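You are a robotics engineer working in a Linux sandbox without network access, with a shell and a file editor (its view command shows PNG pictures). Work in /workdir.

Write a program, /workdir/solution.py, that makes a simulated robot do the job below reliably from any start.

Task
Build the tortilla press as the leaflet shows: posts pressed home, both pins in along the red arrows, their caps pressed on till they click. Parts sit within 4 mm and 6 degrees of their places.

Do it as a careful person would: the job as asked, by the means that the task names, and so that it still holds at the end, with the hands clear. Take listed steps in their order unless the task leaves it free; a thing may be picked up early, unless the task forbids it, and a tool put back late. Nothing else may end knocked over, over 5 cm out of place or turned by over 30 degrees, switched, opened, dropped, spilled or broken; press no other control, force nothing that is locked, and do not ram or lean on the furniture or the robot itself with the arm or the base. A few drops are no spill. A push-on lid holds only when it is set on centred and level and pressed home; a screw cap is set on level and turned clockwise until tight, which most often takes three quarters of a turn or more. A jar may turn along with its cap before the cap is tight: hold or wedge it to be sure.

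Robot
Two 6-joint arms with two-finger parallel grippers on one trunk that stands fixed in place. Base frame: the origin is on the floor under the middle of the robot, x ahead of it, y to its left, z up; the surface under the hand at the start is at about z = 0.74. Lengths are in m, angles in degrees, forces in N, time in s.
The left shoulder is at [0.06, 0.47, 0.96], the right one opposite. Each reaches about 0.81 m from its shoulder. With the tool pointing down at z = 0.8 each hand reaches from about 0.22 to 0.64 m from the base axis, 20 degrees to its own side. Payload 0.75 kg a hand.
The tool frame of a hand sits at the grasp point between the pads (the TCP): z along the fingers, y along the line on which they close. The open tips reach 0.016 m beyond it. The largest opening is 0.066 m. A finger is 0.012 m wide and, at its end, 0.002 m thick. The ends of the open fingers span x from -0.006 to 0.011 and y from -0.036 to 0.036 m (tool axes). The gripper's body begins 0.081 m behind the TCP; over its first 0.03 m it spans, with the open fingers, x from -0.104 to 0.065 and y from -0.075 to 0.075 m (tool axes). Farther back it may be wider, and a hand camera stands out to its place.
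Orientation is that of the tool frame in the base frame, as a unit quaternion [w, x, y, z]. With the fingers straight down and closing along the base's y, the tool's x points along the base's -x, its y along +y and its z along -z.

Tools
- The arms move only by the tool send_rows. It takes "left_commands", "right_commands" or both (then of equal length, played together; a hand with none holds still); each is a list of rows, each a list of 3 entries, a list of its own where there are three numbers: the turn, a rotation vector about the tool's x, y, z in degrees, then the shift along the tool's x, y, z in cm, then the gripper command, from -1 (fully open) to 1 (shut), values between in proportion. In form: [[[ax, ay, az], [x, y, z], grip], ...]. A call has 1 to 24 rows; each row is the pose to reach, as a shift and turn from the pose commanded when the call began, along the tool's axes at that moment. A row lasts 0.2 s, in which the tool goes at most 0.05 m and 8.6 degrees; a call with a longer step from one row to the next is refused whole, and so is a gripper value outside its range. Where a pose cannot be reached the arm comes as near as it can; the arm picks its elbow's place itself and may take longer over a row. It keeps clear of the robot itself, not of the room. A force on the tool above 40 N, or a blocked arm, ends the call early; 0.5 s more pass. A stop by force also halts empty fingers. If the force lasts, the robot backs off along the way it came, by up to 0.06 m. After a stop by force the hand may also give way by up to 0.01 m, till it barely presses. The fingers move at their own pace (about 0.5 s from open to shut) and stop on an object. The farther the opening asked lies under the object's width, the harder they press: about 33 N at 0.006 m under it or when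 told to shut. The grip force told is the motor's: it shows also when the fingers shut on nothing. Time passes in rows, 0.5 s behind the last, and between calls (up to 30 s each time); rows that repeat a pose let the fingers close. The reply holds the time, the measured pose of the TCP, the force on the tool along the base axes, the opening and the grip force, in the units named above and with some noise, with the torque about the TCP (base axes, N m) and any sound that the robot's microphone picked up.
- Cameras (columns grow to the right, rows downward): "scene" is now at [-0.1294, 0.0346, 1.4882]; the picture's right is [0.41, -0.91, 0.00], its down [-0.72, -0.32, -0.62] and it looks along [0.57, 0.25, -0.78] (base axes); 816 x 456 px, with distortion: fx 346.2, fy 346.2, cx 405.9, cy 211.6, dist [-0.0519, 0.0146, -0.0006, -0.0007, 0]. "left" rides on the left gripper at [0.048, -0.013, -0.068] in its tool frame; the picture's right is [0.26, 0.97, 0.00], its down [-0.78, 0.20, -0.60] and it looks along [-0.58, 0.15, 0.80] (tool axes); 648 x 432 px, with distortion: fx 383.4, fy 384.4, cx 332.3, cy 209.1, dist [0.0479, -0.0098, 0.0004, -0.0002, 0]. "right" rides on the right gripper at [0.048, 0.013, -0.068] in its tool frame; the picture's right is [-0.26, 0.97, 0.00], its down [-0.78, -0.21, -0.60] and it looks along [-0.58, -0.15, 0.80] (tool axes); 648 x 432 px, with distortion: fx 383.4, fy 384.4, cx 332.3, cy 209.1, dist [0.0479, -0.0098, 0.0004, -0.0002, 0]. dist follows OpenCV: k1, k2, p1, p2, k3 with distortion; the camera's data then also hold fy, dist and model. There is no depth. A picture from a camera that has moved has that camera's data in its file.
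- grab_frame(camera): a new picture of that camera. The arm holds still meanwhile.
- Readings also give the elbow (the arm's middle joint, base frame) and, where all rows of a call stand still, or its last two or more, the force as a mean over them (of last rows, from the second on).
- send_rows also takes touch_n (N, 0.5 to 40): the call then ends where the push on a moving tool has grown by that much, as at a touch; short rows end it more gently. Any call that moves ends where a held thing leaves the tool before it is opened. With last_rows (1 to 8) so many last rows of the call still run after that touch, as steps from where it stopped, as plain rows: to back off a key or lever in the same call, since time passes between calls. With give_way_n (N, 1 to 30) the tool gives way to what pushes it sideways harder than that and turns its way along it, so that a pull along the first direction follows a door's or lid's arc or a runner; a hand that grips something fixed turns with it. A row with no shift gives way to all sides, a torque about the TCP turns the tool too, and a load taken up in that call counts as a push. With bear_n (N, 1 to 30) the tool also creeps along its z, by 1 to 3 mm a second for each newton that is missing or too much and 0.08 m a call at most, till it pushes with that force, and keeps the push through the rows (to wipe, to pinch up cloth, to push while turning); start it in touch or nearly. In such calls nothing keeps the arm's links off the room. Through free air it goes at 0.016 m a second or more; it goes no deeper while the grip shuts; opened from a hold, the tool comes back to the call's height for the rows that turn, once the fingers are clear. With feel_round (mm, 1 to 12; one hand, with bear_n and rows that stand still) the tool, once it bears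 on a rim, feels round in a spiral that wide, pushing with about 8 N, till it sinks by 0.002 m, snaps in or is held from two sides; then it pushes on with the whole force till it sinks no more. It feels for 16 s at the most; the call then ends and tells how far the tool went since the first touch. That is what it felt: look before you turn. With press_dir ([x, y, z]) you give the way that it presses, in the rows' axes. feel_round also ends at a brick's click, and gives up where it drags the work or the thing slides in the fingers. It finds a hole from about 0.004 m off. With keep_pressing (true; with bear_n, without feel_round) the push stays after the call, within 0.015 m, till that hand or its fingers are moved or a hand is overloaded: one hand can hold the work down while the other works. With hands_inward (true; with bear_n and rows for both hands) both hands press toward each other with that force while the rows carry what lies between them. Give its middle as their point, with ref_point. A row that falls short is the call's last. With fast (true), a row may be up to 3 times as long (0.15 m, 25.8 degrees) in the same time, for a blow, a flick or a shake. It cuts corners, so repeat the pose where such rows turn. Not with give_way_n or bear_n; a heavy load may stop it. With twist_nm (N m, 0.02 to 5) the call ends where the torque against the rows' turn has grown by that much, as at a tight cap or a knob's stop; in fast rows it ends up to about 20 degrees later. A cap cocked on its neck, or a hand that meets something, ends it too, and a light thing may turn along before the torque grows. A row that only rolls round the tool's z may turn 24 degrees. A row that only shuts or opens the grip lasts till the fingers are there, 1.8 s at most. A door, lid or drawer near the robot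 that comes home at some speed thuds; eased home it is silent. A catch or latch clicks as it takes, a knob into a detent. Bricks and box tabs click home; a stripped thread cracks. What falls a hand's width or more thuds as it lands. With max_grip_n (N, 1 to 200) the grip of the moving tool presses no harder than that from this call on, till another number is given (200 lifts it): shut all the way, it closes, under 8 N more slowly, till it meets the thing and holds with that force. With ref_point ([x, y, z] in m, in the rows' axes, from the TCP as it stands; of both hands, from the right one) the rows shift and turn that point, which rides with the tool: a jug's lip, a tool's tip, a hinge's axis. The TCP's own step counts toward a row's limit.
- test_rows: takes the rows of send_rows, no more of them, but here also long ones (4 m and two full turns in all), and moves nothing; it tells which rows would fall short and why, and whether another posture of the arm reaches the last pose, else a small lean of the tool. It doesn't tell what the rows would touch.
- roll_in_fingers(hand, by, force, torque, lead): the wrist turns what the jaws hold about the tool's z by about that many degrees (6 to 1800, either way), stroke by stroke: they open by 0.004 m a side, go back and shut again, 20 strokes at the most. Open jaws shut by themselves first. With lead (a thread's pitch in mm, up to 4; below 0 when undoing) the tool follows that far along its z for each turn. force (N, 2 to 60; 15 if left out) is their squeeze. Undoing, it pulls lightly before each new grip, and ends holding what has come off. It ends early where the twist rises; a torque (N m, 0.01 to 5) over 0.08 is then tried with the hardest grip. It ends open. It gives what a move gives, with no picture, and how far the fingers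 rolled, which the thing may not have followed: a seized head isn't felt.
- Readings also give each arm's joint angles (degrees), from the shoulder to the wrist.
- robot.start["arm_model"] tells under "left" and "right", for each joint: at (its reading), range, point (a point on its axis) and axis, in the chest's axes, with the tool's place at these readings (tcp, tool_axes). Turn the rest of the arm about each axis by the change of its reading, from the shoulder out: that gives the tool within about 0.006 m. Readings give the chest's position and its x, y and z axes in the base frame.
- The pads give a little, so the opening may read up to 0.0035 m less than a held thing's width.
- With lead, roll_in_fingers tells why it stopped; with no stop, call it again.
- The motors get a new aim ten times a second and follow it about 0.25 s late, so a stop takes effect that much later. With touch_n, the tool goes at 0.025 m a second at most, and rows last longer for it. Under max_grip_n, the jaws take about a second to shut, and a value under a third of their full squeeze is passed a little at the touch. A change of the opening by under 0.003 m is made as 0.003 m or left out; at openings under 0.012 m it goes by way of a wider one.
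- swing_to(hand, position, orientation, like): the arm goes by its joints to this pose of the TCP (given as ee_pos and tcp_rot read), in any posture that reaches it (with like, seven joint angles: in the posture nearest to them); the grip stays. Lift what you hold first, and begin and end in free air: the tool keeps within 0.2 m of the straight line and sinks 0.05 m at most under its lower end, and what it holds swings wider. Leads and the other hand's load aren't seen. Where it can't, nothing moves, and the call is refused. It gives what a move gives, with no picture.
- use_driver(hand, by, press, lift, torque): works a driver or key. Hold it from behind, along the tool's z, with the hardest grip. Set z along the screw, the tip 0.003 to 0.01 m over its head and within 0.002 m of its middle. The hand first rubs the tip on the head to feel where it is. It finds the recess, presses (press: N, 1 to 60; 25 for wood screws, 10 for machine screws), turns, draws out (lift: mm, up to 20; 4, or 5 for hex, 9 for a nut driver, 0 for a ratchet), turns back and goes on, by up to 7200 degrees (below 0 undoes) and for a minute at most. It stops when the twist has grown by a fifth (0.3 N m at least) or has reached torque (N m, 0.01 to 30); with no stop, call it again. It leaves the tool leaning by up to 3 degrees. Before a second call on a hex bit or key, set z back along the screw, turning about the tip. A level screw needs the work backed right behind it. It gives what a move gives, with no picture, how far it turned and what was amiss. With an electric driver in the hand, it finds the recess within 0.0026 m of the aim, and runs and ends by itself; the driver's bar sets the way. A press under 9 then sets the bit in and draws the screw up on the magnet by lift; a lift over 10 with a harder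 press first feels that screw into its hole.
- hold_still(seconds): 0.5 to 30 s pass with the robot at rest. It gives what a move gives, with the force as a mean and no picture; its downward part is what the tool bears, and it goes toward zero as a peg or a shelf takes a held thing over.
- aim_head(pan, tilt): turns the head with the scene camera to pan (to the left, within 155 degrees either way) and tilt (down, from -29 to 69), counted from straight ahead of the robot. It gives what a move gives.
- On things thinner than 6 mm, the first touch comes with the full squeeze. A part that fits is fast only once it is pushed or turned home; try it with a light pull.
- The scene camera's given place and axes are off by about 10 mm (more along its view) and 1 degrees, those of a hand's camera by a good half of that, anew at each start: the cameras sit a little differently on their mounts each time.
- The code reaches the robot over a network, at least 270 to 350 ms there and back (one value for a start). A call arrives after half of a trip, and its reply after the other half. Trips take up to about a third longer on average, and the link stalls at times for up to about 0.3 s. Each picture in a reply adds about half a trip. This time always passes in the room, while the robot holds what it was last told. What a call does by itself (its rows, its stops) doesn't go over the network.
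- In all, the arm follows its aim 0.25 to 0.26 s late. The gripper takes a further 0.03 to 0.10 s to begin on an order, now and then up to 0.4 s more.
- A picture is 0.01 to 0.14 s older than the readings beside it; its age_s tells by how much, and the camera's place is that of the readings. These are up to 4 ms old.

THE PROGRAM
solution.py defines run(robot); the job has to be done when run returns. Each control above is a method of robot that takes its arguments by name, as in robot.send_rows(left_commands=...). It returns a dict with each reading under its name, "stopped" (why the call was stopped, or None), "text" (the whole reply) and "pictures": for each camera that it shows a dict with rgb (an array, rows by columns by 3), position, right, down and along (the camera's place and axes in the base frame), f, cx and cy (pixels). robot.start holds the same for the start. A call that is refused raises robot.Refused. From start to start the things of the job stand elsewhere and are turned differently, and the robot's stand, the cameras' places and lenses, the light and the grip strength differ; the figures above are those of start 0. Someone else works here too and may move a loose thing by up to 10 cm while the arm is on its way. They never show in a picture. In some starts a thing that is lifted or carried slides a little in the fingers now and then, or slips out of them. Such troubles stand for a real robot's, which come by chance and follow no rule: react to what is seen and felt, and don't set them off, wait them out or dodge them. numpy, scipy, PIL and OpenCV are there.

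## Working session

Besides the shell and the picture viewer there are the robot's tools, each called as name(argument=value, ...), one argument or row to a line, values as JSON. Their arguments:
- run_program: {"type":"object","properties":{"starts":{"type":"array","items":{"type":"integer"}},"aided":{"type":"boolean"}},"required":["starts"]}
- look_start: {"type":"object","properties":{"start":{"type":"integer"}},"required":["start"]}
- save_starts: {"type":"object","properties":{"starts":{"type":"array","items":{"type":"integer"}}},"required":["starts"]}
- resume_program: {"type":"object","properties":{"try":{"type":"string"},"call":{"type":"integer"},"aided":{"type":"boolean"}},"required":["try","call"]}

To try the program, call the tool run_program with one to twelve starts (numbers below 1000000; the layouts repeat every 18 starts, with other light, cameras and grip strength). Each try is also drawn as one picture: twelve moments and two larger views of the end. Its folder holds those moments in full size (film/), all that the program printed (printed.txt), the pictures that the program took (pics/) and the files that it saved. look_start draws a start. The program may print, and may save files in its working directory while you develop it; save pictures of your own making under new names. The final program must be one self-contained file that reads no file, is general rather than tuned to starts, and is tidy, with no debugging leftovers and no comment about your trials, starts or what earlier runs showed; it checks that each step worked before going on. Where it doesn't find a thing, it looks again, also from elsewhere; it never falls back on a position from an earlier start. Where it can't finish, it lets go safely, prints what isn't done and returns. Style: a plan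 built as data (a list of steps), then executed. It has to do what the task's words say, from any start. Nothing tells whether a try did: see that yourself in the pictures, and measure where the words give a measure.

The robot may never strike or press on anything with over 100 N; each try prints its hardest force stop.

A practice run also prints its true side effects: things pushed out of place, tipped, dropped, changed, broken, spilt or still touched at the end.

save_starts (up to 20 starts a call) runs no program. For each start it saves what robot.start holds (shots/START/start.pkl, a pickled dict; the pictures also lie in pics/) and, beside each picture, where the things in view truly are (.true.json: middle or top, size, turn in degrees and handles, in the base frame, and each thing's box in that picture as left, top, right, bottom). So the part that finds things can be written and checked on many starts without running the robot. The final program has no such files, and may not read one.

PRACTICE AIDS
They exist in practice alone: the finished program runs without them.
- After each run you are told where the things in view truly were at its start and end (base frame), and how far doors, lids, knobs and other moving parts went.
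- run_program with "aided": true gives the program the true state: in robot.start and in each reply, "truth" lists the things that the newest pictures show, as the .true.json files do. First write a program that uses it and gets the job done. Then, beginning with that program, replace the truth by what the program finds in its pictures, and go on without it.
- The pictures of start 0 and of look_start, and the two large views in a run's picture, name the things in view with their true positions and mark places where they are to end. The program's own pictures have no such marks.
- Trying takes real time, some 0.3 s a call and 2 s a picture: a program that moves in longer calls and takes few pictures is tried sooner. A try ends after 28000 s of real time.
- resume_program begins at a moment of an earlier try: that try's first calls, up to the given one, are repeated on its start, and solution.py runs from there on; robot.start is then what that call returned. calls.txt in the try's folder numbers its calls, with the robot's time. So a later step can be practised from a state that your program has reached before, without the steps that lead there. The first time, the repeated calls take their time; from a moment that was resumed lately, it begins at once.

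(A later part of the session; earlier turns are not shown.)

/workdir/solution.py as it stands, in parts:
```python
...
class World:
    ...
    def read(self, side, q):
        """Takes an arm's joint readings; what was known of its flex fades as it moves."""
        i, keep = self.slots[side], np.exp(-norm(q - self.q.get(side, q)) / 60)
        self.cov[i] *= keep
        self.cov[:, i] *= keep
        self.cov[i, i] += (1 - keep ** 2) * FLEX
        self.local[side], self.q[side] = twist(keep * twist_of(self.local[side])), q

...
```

```bash
cd /workdir && ls && cat build.sh && ./build.sh dev/devrt.py && wc -l solution.py src/* && python3 -c "import ast;ast.parse(open('solution.py').read())" && ls runs 2>/dev/null | tail
```

```text
build.sh
dev
pics
runs
shots
solution.py
src
start0
#!/bin/bash
# usage: build.sh [extra dev files...]
cd /workdir
cat src/[a-z]_*.py | grep -v -E '^from [a-z]_[a-z]+ import \*$' > /tmp/sol.py
for f in "$@"; do echo >> /tmp/sol.py; cat $f >> /tmp/sol.py; done
cp /tmp/sol.py solution.py; python3 -c "import ast;ast.parse(open('/workdir/solution.py').read())" && wc -l solution.py
2634 solution.py
  2634 solution.py
   109 src/a_geo.py
   192 src/b_shapes.py
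   125 src/c_arms.py
   286 src/d_see.py
   128 src/e_find.py
   129 src/f_world.py
   271 src/g_rig.py
   277 src/h_look.py
   268 src/i_plan.py
   324 src/j_handle.py
   330 src/k_build.py
    66 src/l_job.py
  5139 total
008_start31
008_start32
008_start33
008_start34
008_start35
009_start23
010_start19
010_start23
010_start27
010_start31
```

```bash
cd /workdir && cat src/k_build.py src/l_job.py
```

```text
from j_handle import *

# ---------------------------------------------------------------- building the press

FORCES = (8, 14, 20, 26, 32, 37)
LAID = ('plate', 'lever')
PIN_STAGES = (0.070, 0.051, 0.033, 0.018, 0.003)
LIGHT_GRIP, FIRM_GRIP = 8, 16
NUDGES = 0.0015 * np.array([(0, 0), (0, 0), (1, 0), (-1, 0), (0, 1), (0, -1)])


def nudges(place):
    """Small shifts across the way in, to try one after the other."""
    return NUDGES @ np.array([np.cross(place.way, Y), Y]) * (place.kind not in LAID)


class Builder(Handler):
    """Sets the parts in their places and checks each."""

    def __init__(self, robot):
        super().__init__(robot)
        self.at_work, self.entered = None, False

    def standing(self, name, place):
        """How far a part is short of its place along the way in, how far aside, and by how many degrees it is turned."""
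        T = self.world.at(name, 'base')
        goal = nearest_goal(place, T)
        miss = move(goal, place.lead) - move(T, place.lead)
        return miss @ place.way, norm(miss - (miss @ place.way) * place.way), gap(T, goal)[1]

    def started(self, name, place):
        out, aside, degrees = self.standing(name, place)
        return -0.008 < out < place.stroke - 0.003 and aside < (0.005 if 'post' in place.kind else 0.012) and degrees < 10

    def in_line(self, name, place, out, aside=np.zeros(3)):
        """The part's pose on the base, in line with its place and that far short of it."""
        return pose(None, aside - out * place.way) @ nearest_goal(place, self.world.at(name, 'base'))

    def tool_for(self, name, place, out, aside=np.zeros(3)):
        return self.world.at('base') @ self.in_line(name, place, out, aside) @ inv(self.world.local[name])

    def way(self, place):
        return self.world.at('base')[:3, :3] @ place.way

    def posts(self):
        return [name for name in self.fitted.values() if 'post' in name]

    def seat(self, name, place, out, doubt, slack):
        """Notes that a part is led by its hole or socket; the doubt and the slack along it are in mm."""
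        world, along = self.world, abs(place.way)
        world.put(name, self.in_line(name, place, out), spread(0.3 + doubt * along, 0.5), 'base', place.kind)
        world.slack[name] = spread(slack * along, 0)

    # -- watching a part go in

    def neighbours(self, name, place):
        """The base and the parts on it that stand near a place."""
        world, point = self.world, move(place.goal, place.lead)
        return ['base'] + [other for other in world.riders('base') if other != name and
                           outside(move(inv(world.local[other]), point), world.shape(other).solids) < 0.07]

    def inspect(self, cameras, name, place):
        """Looks at a part and at where it belongs."""
        pictures = [self.snap(camera) for camera in cameras]
        seen = {other: [self.spot(picture, other) for picture in pictures] for other in self.neighbours(name, place) + [name]}
        if False in seen['base'] and not any(True in seen[other] for other in seen if other == 'base' or other in self.posts()):
            raise Trouble('the base is not where it was')
        if False in seen[name] and True not in seen[name]:
            self.lose_sight(name)
            raise Trouble(f'the {place.kind} is not where it should be')

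    def jostled(self, name):
        """After a touch, the base may have shifted and the part slid in the fingers."""
        world = self.world
        world.loosen('base', level(world.at('base'), 0.4, 0.2))
        world.loosen(name, in_fingers(world.local[name], 0.6, 1.2))

    def watch(self, side, name, place):
        """Brings the free hand's camera to where it tells most about how the part stands. Gives the cameras to look with."""
        world, other = self.world, OTHER[side]
        if world.held(other):
            return [side]
        home = self.tool_for(name, place, 0)
        stops = np.array([self.tool_for(name, place, place.stroke / 2), home, home @ shift(z=-0.03), shift(z=0.02) @ home @ shift(z=-0.03)])
        keep_off = [body for q in joints_near(side, stops, world.joints(side)) if np.isfinite(q).all() for body in arm_bodies(side, q, 0.05)]
        mouth = move(world.at('base') @ place.goal, place.lead) - 1.15 * place.stroke * self.way(place)
        groups = [[name], [n for n in self.neighbours(name, place) if n == 'base' or n in self.posts()]]
        to_mouth = adjoint(pose(None, -mouth) @ world.at(name))
        known = to_mouth @ world.doubt(name, 'base') @ to_mouth.T + spread(0.2, 0.2)
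        if self.arms[other].opening < WIDEST - 0.003:
            self.set_grip(other, WIDEST)
        return [other, side] if self.take_view(other, mouth, groups, keep_off=keep_off, known=known) else [side]

    def line_up(self, side, name, place, out, cameras, aside=np.zeros(3)):
        world = self.world
        for _ in range(3):
            self.inspect(cameras, name, place)
            T = self.tool_for(name, place, out, aside)
            distance, degrees = gap(world.at(side), T)
            far = distance > 0.004 or degrees > 2
            if far:
                self.line(side, T, 0.04)
            self.settle(side, T, move(world.local[name], place.lead), self.way(place))
            if not far:
                return

    # -- the stages of setting a part in

    def offer(self, names, place, sides):
        """Fetches a part and holds it just short of its place."""
        side, name, posture = self.bring(names, place, sides)
        self.park(OTHER[side])
        self.go(side, posture)
        self.inspect([side], name, place)
        self.at_work, self.entered = (side, name, place), False
        self.line(side, self.tool_for(name, place, place.stroke + 0.008))
        if place.kind in ROUND_PARTS:
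            self.inspect(self.watch(side, name, place)[:1], name, place)
        return side, name, self.watch(side, name, place)

    def take_hold(self, name, sides, costs=0.0, push=np.zeros(3)):
        """Shuts one of the hands on a part that is on the base, with room to push it that far. Gives hand and grasp."""
        world, grasps, T = self.world, GRASPS[KIT[name]], self.world.at(name)
        frames = T @ SPINS if KIT[name] in ROUND_PARTS else T[None]
        free = [side for side in SIDES if not world.held(side)]
        choices = {side: self.choose(side, frames, grasps, lambda at: np.concatenate([pick_stops(at)[:3], [pose(None, push) @ at]]),
                                     [OPEN_BY] * 3 + [LET_GO_BY], self.bodies([name, *free]), costs) for side in sides if side in free}
        side = min(choices, key=lambda side: choices[side].costs.min(), default=None)
        if not side or not np.isfinite(choices[side].costs.min()):
            raise NoWay(f'there is no way to take hold of the {KIT[name]} on the base')
        g = choices[side].costs.argmin()
        self.park(OTHER[side])
        world.reframe(name, inv(T) @ frames[choices[side].frames[g]])
        self.close_on(side, name, grasps.only(g), choices[side].postures[g])
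        return side, grasps.only(g)

    def regrip(self, name, place, sides):
        push = max(self.standing(name, place)[0] - 0.002, 0) * self.way(place)
        side, grasp = self.take_hold(name, sides, slant(GRASPS[place.kind], place), push)
        self.hold(side, name, grasp)
        return side

    def begin(self, place, sides=tuple(SIDES)):
        """Gets a part into a hand at its place, newly offered or taken hold of again. Gives hand, part and cameras."""
        world = self.world
        names = [name for name, kind in KIT.items() if kind == place.kind and name not in self.fitted.values()]
        self.take_stock()
        if not set(names) & set(world.kind):
            self.seek(names[0])
        names = [name for name in names if name in world.kind]
        for name in names:
            if world.parent[name] not in SIDES and self.started(name, place):
                side = self.regrip(name, place, sides)
                self.at_work, self.entered = (side, name, place), True
                return side, name, self.watch(side, name, place)
        self.centre_base(9)
        return self.offer(names, place, sides)

    def advance(self, side, name, place, out, force=1.0, aside=np.zeros(3), sway=0.0):
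        """Moves a part along the way in, swaying from side to side if it has to find a slot. Gives the force it meets."""
        depths = np.linspace(self.standing(name, place)[0], out, 7)[1:-1] if sway else ()
        via = [self.tool_for(name, place, depth, (-1) ** i * sway * X) for i, depth in enumerate(depths)]
        self.line(side, self.tool_for(name, place, out, aside), 0.01 if sway else 0.025, via, free=False, force=-force * self.way(place))
        self.jostled(name)
        return -self.arms[side].force @ self.way(place) * (self.standing(name, place)[0] > out + 0.0005)

    def enter(self, side, name, place, cameras):
        """Gets the leading end of the part into its opening. Gives the cameras that now watch it."""
        for attempt, aside in enumerate(nudges(place)):
            if self.entered:
                break
            if attempt % 2:
                cameras = self.watch(side, name, place) if not self.world.held(OTHER[side]) else cameras
            self.line_up(side, name, place, place.stroke + 0.0035, cameras, aside)
            if place.kind != 'pin' or self.advance(side, name, place, place.stroke - 0.004, 0.5, aside) < 6:
                sway = min(0.001 * (attempt + 1), 0.0025) * (place.kind in LAID)
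                self.advance(side, name, place, place.stroke - 0.009, 0.5, aside, sway)
            self.inspect(cameras, name, place)
            self.entered = self.standing(name, place)[0] < place.stroke - 0.0045
            if not self.entered:
                self.line(side, pose(None, -0.006 * self.way(place)) @ self.world.at(side), free=False)
                self.jostled(name)
        if not self.entered:
            raise Trouble(f'the {place.kind} does not go in')
        return cameras

    def press(self, *work):
        """Presses parts toward their places, harder each time, till something snaps home. Gives whether it did."""
        for force in FORCES:
            snapped = 'snap' in self.heard
            self.push({side: (self.tool_for(name, place, self.standing(name, place)[0]), -force * self.way(place))
                       for side, name, place in work})
            if snapped:
                break
        self.relax(*[side for side, _, _ in work])
        return 'snap' in self.heard

    def leave(self, side, name, place):
        """Lets go of a part that is in its opening."""
        out = self.standing(name, place)[0]
        self.let_go(side, 'base')
        if place.kind not in LAID:
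            self.seat(name, place, out, 2, 12 if place.kind == 'pin' else 4)

    def finish(self, label, cameras, short):
        """Lets go and checks that the part sits in its place."""
        (side, name, place), self.at_work = self.at_work, None
        self.leave(side, name, place)
        self.inspect(cameras, name, place)
        out, aside, degrees = self.standing(name, place)
        if out > short or aside > 0.0022 or degrees > 4:
            raise Trouble(f'the {place.kind} is {1000 * out:.1f} mm short of its place and {1000 * aside:.1f} mm aside')
        self.fitted[label] = name

    # -- the steps of the leaflet

    def fit_post(self, label, places):
        """Presses a post into whichever of two sockets is empty and harder to get at."""
        world = self.world
        empty = [place for place in places if not any(self.started(name, place) for name in self.posts())]
        loose = [world.at(name)[:3, 3] for name in world.kind if KIT[name] == places[0].kind and world.parent[name] is None]
        begun = [place for place in empty for name in world.kind if KIT[name] == place.kind and self.started(name, place)]
        source = shoulder(nearer_side(np.mean(loose or [-Y], 0)))
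        place = max(begun or empty, key=lambda place: abs((world.at('base') @ place.goal)[1, 3] - source[1]))
        self.heard *= bool(begun)
        side, name, cameras = self.begin(place)
        cameras = self.enter(side, name, place, cameras)
        self.advance(side, name, place, 0)
        snapped = self.press((side, name, place))
        self.finish(label, cameras, 0.003 if snapped else 0.0005)
        self.seat(name, place, 0, 0, 0)

    def lay(self, label, place):
        """Lays the plate or the lever down with its end between two posts."""
        side, name, cameras = self.begin(place)
        cameras = self.enter(side, name, place, cameras)
        self.advance(side, name, place, 0.004, 0)
        self.inspect(cameras, name, place)
        self.settle(side, self.tool_for(name, place, 0.004), move(self.world.local[name], place.lead), Z, tries=3, free=False)
        self.advance(side, name, place, -0.001, self.arms[side].weight + 1.5)
        self.finish(label, cameras, 0.002)
        self.world.slack[name] = spread(np.array([0.5, 1.5, 0.3]), np.array([0.3, 0.3, 0.7]))

    def steady(self, side, place):
        """Holds the post at the far end of a pin's way, so that the base stays put. Gives whether it can."""
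        far_end = move(place.goal, place.lead)
        try:
            self.take_hold(min(self.posts(), key=lambda name: norm(self.world.local[name][:3, 3] - far_end)), [side])
        except NoWay:
            return False
        return True

    def fit_pin(self, label, place):
        """Slides a pin through in a light grip, so that it lines itself up. If it sticks, the other hand holds the press."""
        side, name, cameras = self.begin(place)
        stuck, steadied = 2 * self.entered, False
        cameras = self.enter(side, name, place, cameras)
        for attempt, aside in enumerate(nudges(place)):
            if stuck + attempt >= 2 and not steadied:
                steadied = self.steady(OTHER[side], place)
            self.set_grip(side, 0, FIRM_GRIP if steadied else LIGHT_GRIP)
            stages = [out for out in PIN_STAGES if out < self.standing(name, place)[0] - 0.003]
            if all(self.advance(side, name, place, out, 1.5, aside) < (14 if steadied else 7) for out in stages):
                break
            self.advance(side, name, place, self.standing(name, place)[0] + 0.004, 0)
            self.inspect(cameras, name, place)
        if steadied:
            self.back_off(OTHER[side], self.arms[OTHER[side]].opening + LET_GO_BY)
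        self.finish(label, cameras, 0.009)

    def fit_cap(self, label, place, pin_label, pin_place):
        """Presses a cap on with one hand while the other backs the pin's head."""
        world, pin = self.world, self.fitted[pin_label]
        side, name, cameras = self.begin(place, [nearer_side(move(world.at('base'), X))])
        if not self.entered:
            self.heard = ''
            self.line_up(side, name, place, place.stroke + 0.005, cameras)
        backer = self.regrip(pin, pin_place, [OTHER[side]])
        self.arms[backer].weight = 0.0
        self.advance(backer, pin, pin_place, 0, 2)
        self.enter(side, name, place, [side, backer])
        self.advance(side, name, place, 0.002)
        if not self.press((side, name, place), (backer, pin, pin_place)):
            raise Trouble('the cap did not click')
        world.loosen('base', level(world.at('base'), 2, 1))
        self.fitted[label], self.at_work = name, None
        self.leave(backer, pin, pin_place)
        self.leave(side, name, place)

    def check_press(self, places):
        """Looks the finished press over from both sides."""
        world, seen = self.world, {}
        self.take_stock()
        for side in SIDES:
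            self.set_grip(side, WIDEST)
            if self.take_view(side, move(world.at('base'), 0.06 * Z), [self.posts()], (0.3, 0.36)):
                for name, there in self.look(side, 'base', *self.fitted.values()).items():
                    seen.setdefault(name, []).append(there)
            self.park(side)
        for label, name in self.fitted.items():
            out, aside, degrees = min((self.standing(name, place) for place in places if place.kind == KIT[name]), key=lambda s: s[1])
            if True not in seen.get(name, []) or np.hypot(out, aside) > 0.004 or degrees > 6:
                raise Trouble(f'the {label} is not seen in its place')

    # -- mishaps

    def recover(self):
        """After a mishap: what is in its opening is let go there, what isn't is drawn back, and so are empty hands."""
        world = self.world
        for side in SIDES:
            name = world.held(side)
            if name in self.fitted.values():
                self.let_go(side, 'base')
            elif not name and clearance(self.moving(side, world.joints(side)[None]), self.bodies([side]))[0] < 0.012:
                self.back_off(side, min(self.arms[side].opening + LET_GO_BY, WIDEST))
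        if self.at_work:
            (side, name, place), self.at_work = self.at_work, None
            if world.held(side) != name:
                self.back_off(side, 0.03)
            elif self.entered and place.kind not in LAID:
                self.leave(side, name, place)
            else:
                back = max(place.stroke + 0.012 - self.standing(name, place)[0], 0.012)
                self.line(side, pose(None, -back * self.way(place)) @ world.at(side), free=False)

    def empty_hand(self, side):
        """Sets down what a hand still holds, and takes the hand out of the way."""
        if self.world.held(side):
            self.set_aside(self.world.held(side), ())
        self.park(side)
from k_build import *

# ---------------------------------------------------------------- the job


def sockets(kind, y):
    return [Place(kind, shift(x, y, DECK), -Z, TENON, (0, 0, -TENON)) for x in (-SOCKET_X, SOCKET_X)]


def hinge(kind, y):
    """The places of the pin and of its cap at a pair of posts."""
    head = shift(-SOCKET_X - 0.01, y, DECK + POST_HOLE[kind])
    return Place('pin', head, X, SHAFT, (SHAFT, 0, 0)), Place('cap', head @ shift(SHAFT - 0.015), -X, 0.015, (0, 0, 0))


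SHORT_SOCKETS, TALL_SOCKETS = sockets('short post', SOCKET_Y), sockets('tall post', -SOCKET_Y)
PLATE = Place('plate', shift(z=DECK), -Z, 0.028, (0, SOCKET_Y, 0.02))
LEVER = Place('lever', shift(0, -SOCKET_Y, DECK + RIB_TOP), -Z, 0.028, (0, 0, 0.011))
PLATE_PIN, PLATE_CAP = hinge('short post', SOCKET_Y)
LEVER_PIN, LEVER_CAP = hinge('tall post', -SOCKET_Y)
PLACES = [*SHORT_SOCKETS, *TALL_SOCKETS, PLATE, LEVER, PLATE_PIN, PLATE_CAP, LEVER_PIN, LEVER_CAP]

PLAN = [
    ('find the kit', lambda builder, _: builder.survey()),
    ('bring the base within reach', lambda builder, _: builder.centre_base()),
    ('first short post', Builder.fit_post, SHORT_SOCKETS),
    ('second short post', Builder.fit_post, SHORT_SOCKETS),
    ('first tall post', Builder.fit_post, TALL_SOCKETS),
    ('second tall post', Builder.fit_post, TALL_SOCKETS),
    ('plate', Builder.lay, PLATE),
    ('plate pin', Builder.fit_pin, PLATE_PIN),
    ('plate cap', Builder.fit_cap, PLATE_CAP, 'plate pin', PLATE_PIN),
    ('lever', Builder.lay, LEVER),
    ('lever pin', Builder.fit_pin, LEVER_PIN),
    ('lever cap', Builder.fit_cap, LEVER_CAP, 'lever pin', LEVER_PIN),
    ('look the press over', lambda builder, _: builder.check_press(PLACES)),
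]
TRIES = 7


def carry_out(builder, label, action, *arguments):
    """Tries a step until it has worked, or too often."""
    for attempt in range(TRIES):
        try:
            if attempt:
                builder.recover()
            action(builder, label, *arguments)
            return True
        except Exception as trouble:
            print(f'{label}: {trouble}')
    return False


def build(builder, steps):
    for done, step in enumerate(steps):
        if not carry_out(builder, *step):
            carry_out(builder, 'let go', lambda builder, _: builder.recover())
            for side in SIDES:
                carry_out(builder, 'clear the hands', lambda builder, _: builder.empty_hand(side))
            print('Not done:', ', '.join(label for label, *_ in steps[done:]))
            return
    print('The press is built.')


def run(robot):
    build(Builder(robot), PLAN)
```

run_program(
  starts=[36,37,38,40,41,42,43,44,45,46,47,49],
  aided=true,
)

```text
start 36: the program ran to its end; ended at 2642 s after 1127 calls; force stops 0; side effects: none; picture: runs/011_start36/film.png
truly, at the start (base frame, m): tortilla press base middle [0.431, 0.035, 0.757], turned 83.0 degrees; press plate middle [0.4, 0.247, 0.761], turned -95.0 degrees; lever middle [0.408, 0.379, 0.751], turned -89.0 degrees; steel pin middle [0.345, -0.168, 0.757], turned -2.0 degrees; steel pin middle [0.297, -0.167, 0.757], turned -2.0 degrees; short post middle [0.732, -0.209, 0.75], turned 130.0 degrees; short post middle [0.659, -0.152, 0.75], turned -94.0 degrees; tall post middle [0.468, -0.162, 0.75], turned 30.0 degrees; tall post middle [0.474, -0.253, 0.75], turned -153.0 degrees; red cap middle [0.342, -0.262, 0.756], turned -2.0 degrees; red cap middle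 [0.294, -0.261, 0.756], turned -2.0 degrees; pin rest middle [0.321, -0.193, 0.748], turned -92.0 degrees
truly, at the end (base frame, m): tortilla press base middle [0.382, 0.02, 0.757], turned 93.0 degrees; press plate middle [0.4, 0.247, 0.761], turned -95.0 degrees; lever middle [0.408, 0.379, 0.751], turned -89.0 degrees; steel pin middle [0.345, -0.168, 0.757], turned -2.0 degrees; steel pin middle [0.297, -0.167, 0.757], turned -2.0 degrees; short post middle [0.707, -0.33, 0.75], turned 120.0 degrees; short post middle [0.268, 0.043, 0.788], turned -87.0 degrees; tall post middle [0.468, -0.162, 0.75], turned 30.0 degrees; tall post middle [0.474, -0.253, 0.75], turned -153.0 degrees; red cap middle [0.342, -0.262, 0.756], turned -2.0 degrees; red cap middle [0.294, -0.261, 0.756], turned -2.0 degrees; pin rest middle [0.321, -0.193, 0.748], turned -92.0 degrees
#136 first short post: there is no way to get a good hold of the short post
#241 first short post: there is no way to get a good hold of the short post
#305 first short post: the short post lies otherwise than expected
#406 first short post: there is no way to get a good hold of the short post
#436 first short post: the short post lies otherwise than expected
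#604 second short post: there is no way to get a good hold of the short post
#709 second short post: there is no way to get a good hold of the short post
#807 second short post: there is no way to get a good hold of the short post
#907 second short post: there is no way to get a good hold of the short post
#929 second short post: there is no way to pick up the short post
#1029 second short post: there is no way to get a good hold of the short post
#1126 second short post: there is no way to get a good hold of the short post
#1127 Not done: second short post, first tall post, second tall post, plate, plate pin, plate cap, lever, lever pin, lever cap, look the press over

start 37: the program ran to its end; ended at 1188 s after 643 calls; force stops 0; side effects: none; picture: runs/011_start37/film.png
truly, at the start (base frame, m): tortilla press base middle [0.349, -0.064, 0.757], turned -94.0 degrees; press plate middle [0.358, 0.216, 0.761], turned -68.0 degrees; lever middle [0.41, 0.444, 0.751], turned 115.0 degrees; steel pin middle [0.294, -0.268, 0.757], turned -6.0 degrees; steel pin middle [0.246, -0.263, 0.757], turned -6.0 degrees; short post middle [0.395, -0.36, 0.75], turned 118.0 degrees; short post middle [0.331, -0.473, 0.75], turned -136.0 degrees; tall post middle [0.411, -0.258, 0.75], turned -28.0 degrees; tall post middle [0.656, -0.211, 0.75], turned -18.0 degrees; red cap middle [0.284, -0.362, 0.756], turned -6.0 degrees; red cap middle [0.236, -0.356, 0.756], turned -6.0 degrees; pin rest middle [0.268, -0.292, 0.748], turned -96.0 degrees
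truly, at the end (base frame, m): tortilla press base middle [0.38, -0.021, 0.757], turned -89.0 degrees; press plate middle [0.401, -0.02, 0.795], turned -89.0 degrees; lever middle [0.396, -0.02, 0.827], turned -89.0 degrees; steel pin middle [0.492, -0.02, 0.804], turned 0.0 degrees; steel pin middle [0.268, -0.022, 0.826], turned 2.0 degrees; short post middle [0.492, 0.009, 0.788], turned -89.0 degrees; short post middle [0.493, -0.049, 0.788], turned -89.0 degrees; tall post middle [0.268, 0.006, 0.799], turned -89.0 degrees; tall post middle [0.269, -0.052, 0.799], turned -89.0 degrees; red cap middle [0.492, -0.07, 0.804], turned 180.0 degrees; red cap middle [0.27, -0.072, 0.826], turned -178.0 degrees; pin rest middle [0.266, -0.292, 0.748], turned -96.0 degrees
#293 plate pin: the pin slipped out of the right hand
#607 look the press over: the lever pin is not seen in its place
#616 look the press over: the lever pin is not seen in its place
#625 look the press over: the lever cap is not seen in its place
#634 look the press over: the lever pin is not seen in its place
#643 The press is built.

start 38: the program ran to its end; ended at 1210 s after 659 calls; force stops 0; side effects: none; picture: runs/011_start38/film.png
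truly, at the start (base frame, m): tortilla press base middle [0.358, 0.042, 0.757], turned -91.0 degrees; press plate middle [0.419, 0.237, 0.761], turned -91.0 degrees; lever middle [0.42, 0.402, 0.751], turned 84.0 degrees; steel pin middle [0.282, -0.194, 0.757], turned 15.0 degrees; steel pin middle [0.235, -0.206, 0.757], turned 15.0 degrees; short post middle [0.399, -0.195, 0.75], turned -126.0 degrees; short post middle [0.504, -0.246, 0.75], turned -83.0 degrees; tall post middle [0.412, -0.303, 0.75], turned 149.0 degrees; tall post middle [0.472, -0.114, 0.75], turned -67.0 degrees; red cap middle [0.306, -0.285, 0.756], turned 15.0 degrees; red cap middle [0.259, -0.297, 0.756], turned 15.0 degrees; pin rest middle [0.266, -0.225, 0.748], turned -75.0 degrees
truly, at the end (base frame, m): tortilla press base middle [0.378, 0.025, 0.757], turned -98.0 degrees; press plate middle [0.399, 0.021, 0.795], turned -98.0 degrees; lever middle [0.393, 0.022, 0.827], turned -98.0 degrees; steel pin middle [0.489, 0.008, 0.804], turned 171.0 degrees; steel pin middle [0.267, 0.04, 0.826], turned -8.0 degrees; short post middle [0.485, -0.02, 0.788], turned -99.0 degrees; short post middle [0.493, 0.037, 0.788], turned -98.0 degrees; tall post middle [0.263, 0.012, 0.799], turned -98.0 degrees; tall post middle [0.271, 0.07, 0.799], turned -98.0 degrees; red cap middle [0.26, -0.009, 0.826], turned 172.0 degrees; red cap middle [0.48, -0.042, 0.804], turned -9.0 degrees; pin rest middle [0.263, -0.226, 0.748], turned -75.0 degrees
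#65 first short post: the short post slipped out of the right hand
#116 second short post: the short post slipped out of the right hand
#197 first tall post: the tall post is 1.5 mm short of its place and 0.0 mm aside
#659 The press is built.

start 40: the program ran to its end; ended at 1230 s after 709 calls; force stops 0; side effects: none; picture: runs/011_start40/film.png
truly, at the start (base frame, m): tortilla press base middle [0.42, -0.069, 0.757], turned -89.0 degrees; press plate middle [0.418, 0.137, 0.761], turned -82.0 degrees; lever middle [0.415, 0.313, 0.751], turned -77.0 degrees; steel pin middle [0.288, -0.318, 0.757], turned 5.0 degrees; steel pin middle [0.24, -0.323, 0.757], turned 5.0 degrees; short post middle [0.401, -0.259, 0.75], turned -74.0 degrees; short post middle [0.563, -0.38, 0.75], turned -147.0 degrees; tall post middle [0.493, -0.225, 0.75], turned -7.0 degrees; tall post middle [0.416, -0.407, 0.75], turned -109.0 degrees; red cap middle [0.297, -0.412, 0.756], turned 5.0 degrees; red cap middle [0.249, -0.416, 0.756], turned 5.0 degrees; pin rest middle [0.267, -0.346, 0.748], turned -85.0 degrees; leaflet middle [0.741, -0.101, 0.873], turned -87.0 degrees
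truly, at the end (base frame, m): tortilla press base middle [0.391, -0.064, 0.757], turned -94.0 degrees; press plate middle [0.412, -0.065, 0.795], turned -94.0 degrees; lever middle [0.407, -0.064, 0.827], turned -93.0 degrees; steel pin middle [0.503, -0.071, 0.804], turned 176.0 degrees; steel pin middle [0.28, -0.057, 0.826], turned -3.0 degrees; short post middle [0.505, -0.042, 0.788], turned -94.0 degrees; short post middle [0.501, -0.1, 0.788], turned -94.0 degrees; tall post middle [0.278, -0.086, 0.799], turned -94.0 degrees; tall post middle [0.281, -0.028, 0.799], turned -94.0 degrees; red cap middle [0.5, -0.121, 0.804], turned -4.0 degrees; red cap middle [0.277, -0.107, 0.826], turned -3.0 degrees; pin rest middle [0.267, -0.347, 0.748], turned -85.0 degrees
#698 look the press over: the lever pin is not seen in its place
#709 The press is built.

start 41: the program ran to its end; ended at 1184 s after 661 calls; force stops 0; side effects: none; picture: runs/011_start41/film.png
truly, at the start (base frame, m): tortilla press base middle [0.45, 0.079, 0.757], turned -96.0 degrees; press plate middle [0.451, 0.285, 0.761], turned -90.0 degrees; lever middle [0.433, 0.479, 0.751], turned -75.0 degrees; steel pin middle [0.34, -0.129, 0.757], turned -3.0 degrees; steel pin middle [0.293, -0.126, 0.757], turned -3.0 degrees; short post middle [0.284, -0.344, 0.75], turned 122.0 degrees; short post middle [0.527, -0.165, 0.75], turned -59.0 degrees; tall post middle [0.649, -0.152, 0.75], turned -164.0 degrees; tall post middle [0.484, -0.074, 0.75], turned -153.0 degrees; red cap middle [0.336, -0.223, 0.756], turned -3.0 degrees; red cap middle [0.288, -0.22, 0.756], turned -3.0 degrees; pin rest middle [0.316, -0.154, 0.748], turned -93.0 degrees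; leaflet middle [0.74, 0.124, 0.873], turned -96.0 degrees
truly, at the end (base frame, m): tortilla press base middle [0.376, 0.028, 0.757], turned -96.0 degrees; press plate middle [0.396, 0.027, 0.795], turned -96.0 degrees; lever middle [0.391, 0.026, 0.827], turned -96.0 degrees; steel pin middle [0.487, 0.017, 0.804], turned 174.0 degrees; steel pin middle [0.264, 0.038, 0.826], turned 175.0 degrees; short post middle [0.49, 0.046, 0.788], turned -96.0 degrees; short post middle [0.484, -0.011, 0.788], turned -96.0 degrees; tall post middle [0.261, 0.01, 0.799], turned -96.0 degrees; tall post middle [0.267, 0.068, 0.799], turned -96.0 degrees; red cap middle [0.26, -0.011, 0.826], turned 175.0 degrees; red cap middle [0.482, -0.033, 0.804], turned -6.0 degrees
#139 second short post: the short post slipped out of the right hand
#652 look the press over: the lever pin is not seen in its place
#661 The press is built.

start 42: the program ran to its end; ended at 453 s after 244 calls; force stops 0; side effects: none; picture: runs/011_start42/film.png
truly, at the start (base frame, m): tortilla press base middle [0.455, 0.037, 0.757], turned -97.0 degrees; press plate middle [0.526, 0.259, 0.761], turned -101.0 degrees; lever middle [0.41, 0.452, 0.751], turned -77.0 degrees; steel pin middle [0.409, -0.197, 0.757], turned 9.0 degrees; steel pin middle [0.361, -0.205, 0.757], turned 9.0 degrees; short post middle [0.27, -0.108, 0.75], turned 88.0 degrees; short post middle [0.585, -0.149, 0.75], turned -158.0 degrees; tall post middle [0.269, 0.012, 0.75], turned -142.0 degrees; tall post middle [0.5, -0.142, 0.75], turned 71.0 degrees; red cap middle [0.424, -0.29, 0.756], turned 9.0 degrees; red cap middle [0.377, -0.298, 0.756], turned 9.0 degrees; pin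 rest middle [0.39, -0.227, 0.748], turned -81.0 degrees
truly, at the end (base frame, m): tortilla press base middle [0.4, 0.043, 0.757], turned -94.0 degrees; press plate middle [0.526, 0.259, 0.761], turned -101.0 degrees; lever middle [0.41, 0.452, 0.751], turned -77.0 degrees; steel pin middle [0.409, -0.197, 0.757], turned 9.0 degrees; steel pin middle [0.361, -0.205, 0.757], turned 9.0 degrees; short post middle [0.514, 0.063, 0.788], turned 86.0 degrees; short post middle [0.51, 0.005, 0.788], turned -94.0 degrees; tall post middle [0.234, 0.005, 0.75], turned -105.0 degrees; tall post middle [0.291, 0.08, 0.799], turned -95.0 degrees; red cap middle [0.424, -0.29, 0.756], turned 9.0 degrees; red cap middle [0.377, -0.298, 0.756], turned 9.0 degrees; pin rest middle [0.39, -0.227, 0.748], turned -81.0 degrees
#28 bring the base within reach: the tall post slipped out of the left hand
#150 second short post: the short post slipped out of the right hand
#238 second tall post: there is no way to pick up the tall post
#239 second tall post: there is no way to pick up the tall post
#240 second tall post: there is no way to pick up the tall post
#241 second tall post: there is no way to pick up the tall post
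#242 second tall post: there is no way to pick up the tall post
#243 second tall post: there is no way to pick up the tall post
#244 second tall post: there is no way to pick up the tall post
#244 Not done: second tall post, plate, plate pin, plate cap, lever, lever pin, lever cap, look the press over

start 43: the program ran to its end; ended at 1341 s after 754 calls; force stops 0; side effects: none; picture: runs/011_start43/film.png
truly, at the start (base frame, m): tortilla press base middle [0.442, -0.034, 0.757], turned -101.0 degrees; press plate middle [0.512, 0.202, 0.761], turned -90.0 degrees; lever middle [0.459, 0.385, 0.751], turned -95.0 degrees; steel pin middle [0.487, -0.229, 0.757], turned 10.0 degrees; steel pin middle [0.439, -0.238, 0.757], turned 10.0 degrees; short post middle [0.294, -0.401, 0.75], turned -114.0 degrees; short post middle [0.586, -0.216, 0.75], turned 24.0 degrees; tall post middle [0.338, -0.274, 0.75], turned 59.0 degrees; tall post middle [0.639, -0.405, 0.75], turned 161.0 degrees; red cap middle [0.504, -0.322, 0.756], turned 10.0 degrees; red cap middle [0.456, -0.33, 0.756], turned 10.0 degrees; pin rest middle [0.468, -0.259, 0.748], turned -80.0 degrees
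truly, at the end (base frame, m): tortilla press base middle [0.385, -0.035, 0.757], turned -99.0 degrees; press plate middle [0.406, -0.038, 0.795], turned -100.0 degrees; lever middle [0.401, -0.036, 0.827], turned -98.0 degrees; steel pin middle [0.495, -0.054, 0.804], turned -9.0 degrees; steel pin middle [0.274, -0.017, 0.826], turned -9.0 degrees; short post middle [0.5, -0.025, 0.788], turned -100.0 degrees; short post middle [0.491, -0.082, 0.788], turned -99.0 degrees; tall post middle [0.279, 0.011, 0.799], turned -100.0 degrees; tall post middle [0.27, -0.046, 0.799], turned -99.0 degrees; red cap middle [0.267, -0.067, 0.826], turned 171.0 degrees; red cap middle [0.487, -0.103, 0.804], turned -9.0 degrees
#586 lever: the lever does not go in
#754 The press is built.

start 44: the program ran to its end; ended at 1918 s after 770 calls; force stops 0; side effects: none; picture: runs/011_start44/film.png
truly, at the start (base frame, m): tortilla press base middle [0.498, -0.068, 0.757], turned -93.0 degrees; press plate middle [0.577, 0.131, 0.761], turned -88.0 degrees; lever middle [0.562, 0.302, 0.751], turned -71.0 degrees; steel pin middle [0.463, -0.326, 0.757], turned -28.0 degrees; steel pin middle [0.42, -0.303, 0.757], turned -28.0 degrees; short post middle [0.504, -0.2, 0.75], turned 179.0 degrees; short post middle [0.724, -0.287, 0.75], turned 95.0 degrees; tall post middle [0.617, -0.272, 0.75], turned 76.0 degrees; tall post middle [0.381, -0.231, 0.75], turned -158.0 degrees; red cap middle [0.418, -0.409, 0.756], turned -28.0 degrees; red cap middle [0.376, -0.386, 0.756], turned -28.0 degrees; pin rest middle [0.43, -0.338, 0.748], turned -118.0 degrees
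truly, at the end (base frame, m): tortilla press base middle [0.414, -0.065, 0.757], turned -97.0 degrees; press plate middle [0.577, 0.131, 0.761], turned -88.0 degrees; lever middle [0.562, 0.302, 0.751], turned -71.0 degrees; steel pin middle [0.463, -0.326, 0.757], turned -29.0 degrees; steel pin middle [0.42, -0.303, 0.757], turned -29.0 degrees; short post middle [0.529, -0.05, 0.788], turned -97.0 degrees; short post middle [0.663, -0.395, 0.75], turned 93.0 degrees; tall post middle [0.617, -0.272, 0.75], turned 76.0 degrees; tall post middle [0.381, -0.231, 0.75], turned -158.0 degrees; red cap middle [0.418, -0.409, 0.756], turned -28.0 degrees; red cap middle [0.376, -0.386, 0.756], turned -28.0 degrees; pin rest middle [0.43, -0.338, 0.748], turned -118.0 degrees
#203 second short post: there is no way to get a good hold of the short post
#295 second short post: there is no way to get a good hold of the short post
#389 second short post: there is no way to get a good hold of the short post
#485 second short post: there is no way to get a good hold of the short post
#579 second short post: there is no way to get a good hold of the short post
#676 second short post: there is no way to get a good hold of the short post
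#769 second short post: there is no way to get a good hold of the short post
#770 Not done: second short post, first tall post, second tall post, plate, plate pin, plate cap, lever, lever pin, lever cap, look the press over

start 45: the program ran to its end; ended at 1110 s after 627 calls; force stops 0; side effects: none; picture: runs/011_start45/film.png
truly, at the start (base frame, m): tortilla press base middle [0.526, -0.047, 0.757], turned 89.0 degrees; press plate middle [0.452, 0.201, 0.761], turned 94.0 degrees; lever middle [0.573, 0.355, 0.751], turned -88.0 degrees; steel pin middle [0.342, -0.244, 0.757], turned -1.0 degrees; steel pin middle [0.294, -0.244, 0.757], turned -1.0 degrees; short post middle [0.464, -0.196, 0.75], turned 55.0 degrees; short post middle [0.633, -0.203, 0.75], turned -107.0 degrees; tall post middle [0.542, -0.198, 0.75], turned 57.0 degrees; tall post middle [0.562, -0.377, 0.75], turned 89.0 degrees; red cap middle [0.341, -0.338, 0.756], turned -1.0 degrees; red cap middle [0.293, -0.338, 0.756], turned -1.0 degrees; pin rest middle [0.318, -0.27, 0.748], turned -91.0 degrees
truly, at the end (base frame, m): tortilla press base middle [0.374, 0.004, 0.757], turned 93.0 degrees; press plate middle [0.353, 0.004, 0.795], turned 93.0 degrees; lever middle [0.358, 0.003, 0.827], turned 93.0 degrees; steel pin middle [0.262, -0.003, 0.804], turned -177.0 degrees; steel pin middle [0.485, 0.011, 0.826], turned 3.0 degrees; short post middle [0.26, 0.027, 0.788], turned -87.0 degrees; short post middle [0.264, -0.031, 0.788], turned -87.0 degrees; tall post middle [0.484, 0.04, 0.799], turned -87.0 degrees; tall post middle [0.487, -0.018, 0.799], turned -87.0 degrees; red cap middle [0.259, 0.047, 0.804], turned 3.0 degrees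; red cap middle [0.482, 0.061, 0.826], turned -177.0 degrees; pin rest middle [0.317, -0.27, 0.748], turned -90.0 degrees
#22 bring the base within reach: the base lies otherwise than expected
#25 bring the base within reach: the base lies otherwise than expected
#501 lever pin: the pin slipped out of the right hand
#627 The press is built.

start 46: the program ran to its end; ended at 1125 s after 640 calls; force stops 0; side effects: none; picture: runs/011_start46/film.png
truly, at the start (base frame, m): tortilla press base middle [0.542, -0.054, 0.757], turned -100.0 degrees; press plate middle [0.586, 0.206, 0.761], turned 156.0 degrees; lever middle [0.59, 0.388, 0.751], turned -83.0 degrees; steel pin middle [0.421, -0.265, 0.757], turned -17.0 degrees; steel pin middle [0.375, -0.251, 0.757], turned -17.0 degrees; short post middle [0.667, -0.348, 0.75], turned 13.0 degrees; short post middle [0.535, -0.339, 0.75], turned -1.0 degrees; tall post middle [0.529, -0.227, 0.75], turned 168.0 degrees; tall post middle [0.661, -0.244, 0.75], turned -156.0 degrees; red cap middle [0.394, -0.355, 0.756], turned -17.0 degrees; red cap middle [0.348, -0.341, 0.756], turned -17.0 degrees; pin rest middle [0.391, -0.283, 0.748], turned -107.0 degrees
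truly, at the end (base frame, m): tortilla press base middle [0.418, -0.045, 0.757], turned -99.0 degrees; press plate middle [0.439, -0.047, 0.795], turned -99.0 degrees; lever middle [0.433, -0.047, 0.827], turned -99.0 degrees; steel pin middle [0.529, -0.063, 0.804], turned 171.0 degrees; steel pin middle [0.307, -0.028, 0.826], turned 171.0 degrees; short post middle [0.533, -0.034, 0.788], turned -99.0 degrees; short post middle [0.524, -0.091, 0.788], turned -99.0 degrees; tall post middle [0.312, 0.001, 0.799], turned -99.0 degrees; tall post middle [0.303, -0.056, 0.799], turned -99.0 degrees; red cap middle [0.3, -0.077, 0.826], turned 171.0 degrees; red cap middle [0.521, -0.112, 0.804], turned -9.0 degrees; pin rest middle [0.387, -0.283, 0.748], turned -108.0 degrees
#196 second tall post: the tall post slipped out of the right hand
#640 The press is built.

start 47: the program ran to its end; ended at 1343 s after 744 calls; force stops 0; side effects: none; picture: runs/011_start47/film.png
truly, at the start (base frame, m): tortilla press base middle [0.512, 0.029, 0.757], turned -93.0 degrees; press plate middle [0.571, 0.23, 0.761], turned -90.0 degrees; lever middle [0.579, 0.423, 0.751], turned 120.0 degrees; steel pin middle [0.469, -0.21, 0.757], turned -8.0 degrees; steel pin middle [0.421, -0.203, 0.757], turned -8.0 degrees; short post middle [0.393, -0.103, 0.75], turned -15.0 degrees; short post middle [0.553, -0.336, 0.75], turned 144.0 degrees; tall post middle [0.685, -0.131, 0.75], turned 54.0 degrees; tall post middle [0.668, -0.224, 0.75], turned 7.0 degrees; red cap middle [0.455, -0.303, 0.756], turned -8.0 degrees; red cap middle [0.408, -0.296, 0.756], turned -8.0 degrees; pin rest middle [0.442, -0.233, 0.748], turned -98.0 degrees
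truly, at the end (base frame, m): tortilla press base middle [0.418, 0.048, 0.757], turned -92.0 degrees; press plate middle [0.44, 0.048, 0.795], turned -92.0 degrees; lever middle [0.434, 0.048, 0.827], turned -92.0 degrees; steel pin middle [0.53, 0.046, 0.804], turned 178.0 degrees; steel pin middle [0.307, 0.051, 0.826], turned 179.0 degrees; short post middle [0.53, 0.016, 0.788], turned -92.0 degrees; short post middle [0.531, 0.074, 0.788], turned 88.0 degrees; tall post middle [0.306, 0.022, 0.799], turned -91.0 degrees; tall post middle [0.307, 0.08, 0.799], turned -92.0 degrees; red cap middle [0.306, 0.001, 0.826], turned 179.0 degrees; red cap middle [0.528, -0.004, 0.804], turned -2.0 degrees
#253 second tall post: the tall post lies otherwise than expected
#381 plate: the arm did not get to its posture: stopped in row 4 (left hand): the arm was blocked; the commanded pose is now the measured one
#383 plate: the arm did not get to its posture: stopped in row 4 (left hand): the arm was blocked; the commanded pose is now the measured one
#386 plate: the arm was stopped: stopped (left hand): the arm was blocked; the commanded pose is now the measured one
#744 The press is built.

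start 49: the program ran to its end; ended at 992 s after 558 calls; force stops 0; side effects: none; picture: runs/011_start49/film.png
truly, at the start (base frame, m): tortilla press base middle [0.376, -0.049, 0.757], turned -106.0 degrees; press plate middle [0.355, 0.207, 0.761], turned -98.0 degrees; lever middle [0.392, 0.418, 0.751], turned -62.0 degrees; steel pin middle [0.365, -0.259, 0.757], turned -6.0 degrees; steel pin middle [0.317, -0.254, 0.757], turned -6.0 degrees; short post middle [0.449, -0.247, 0.75], turned 167.0 degrees; short post middle [0.469, -0.45, 0.75], turned -171.0 degrees; tall post middle [0.361, -0.454, 0.75], turned -177.0 degrees; tall post middle [0.564, -0.284, 0.75], turned 131.0 degrees; red cap middle [0.354, -0.353, 0.756], turned -6.0 degrees; red cap middle [0.306, -0.347, 0.756], turned -6.0 degrees; pin rest middle [0.338, -0.282, 0.748], turned -96.0 degrees
truly, at the end (base frame, m): tortilla press base middle [0.374, -0.016, 0.757], turned -88.0 degrees; press plate middle [0.395, -0.014, 0.795], turned -88.0 degrees; lever middle [0.39, -0.013, 0.827], turned -88.0 degrees; steel pin middle [0.262, -0.019, 0.826], turned 1.0 degrees; steel pin middle [0.486, -0.013, 0.804], turned -179.0 degrees; short post middle [0.487, -0.042, 0.788], turned -89.0 degrees; short post middle [0.486, 0.016, 0.788], turned -88.0 degrees; tall post middle [0.262, 0.01, 0.799], turned -89.0 degrees; tall post middle [0.263, -0.048, 0.799], turned -88.0 degrees; red cap middle [0.264, -0.069, 0.826], turned -179.0 degrees; red cap middle [0.487, -0.063, 0.804], turned 1.0 degrees; pin rest middle [0.335, -0.283, 0.748], turned -97.0 degrees
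#558 The press is built.
```

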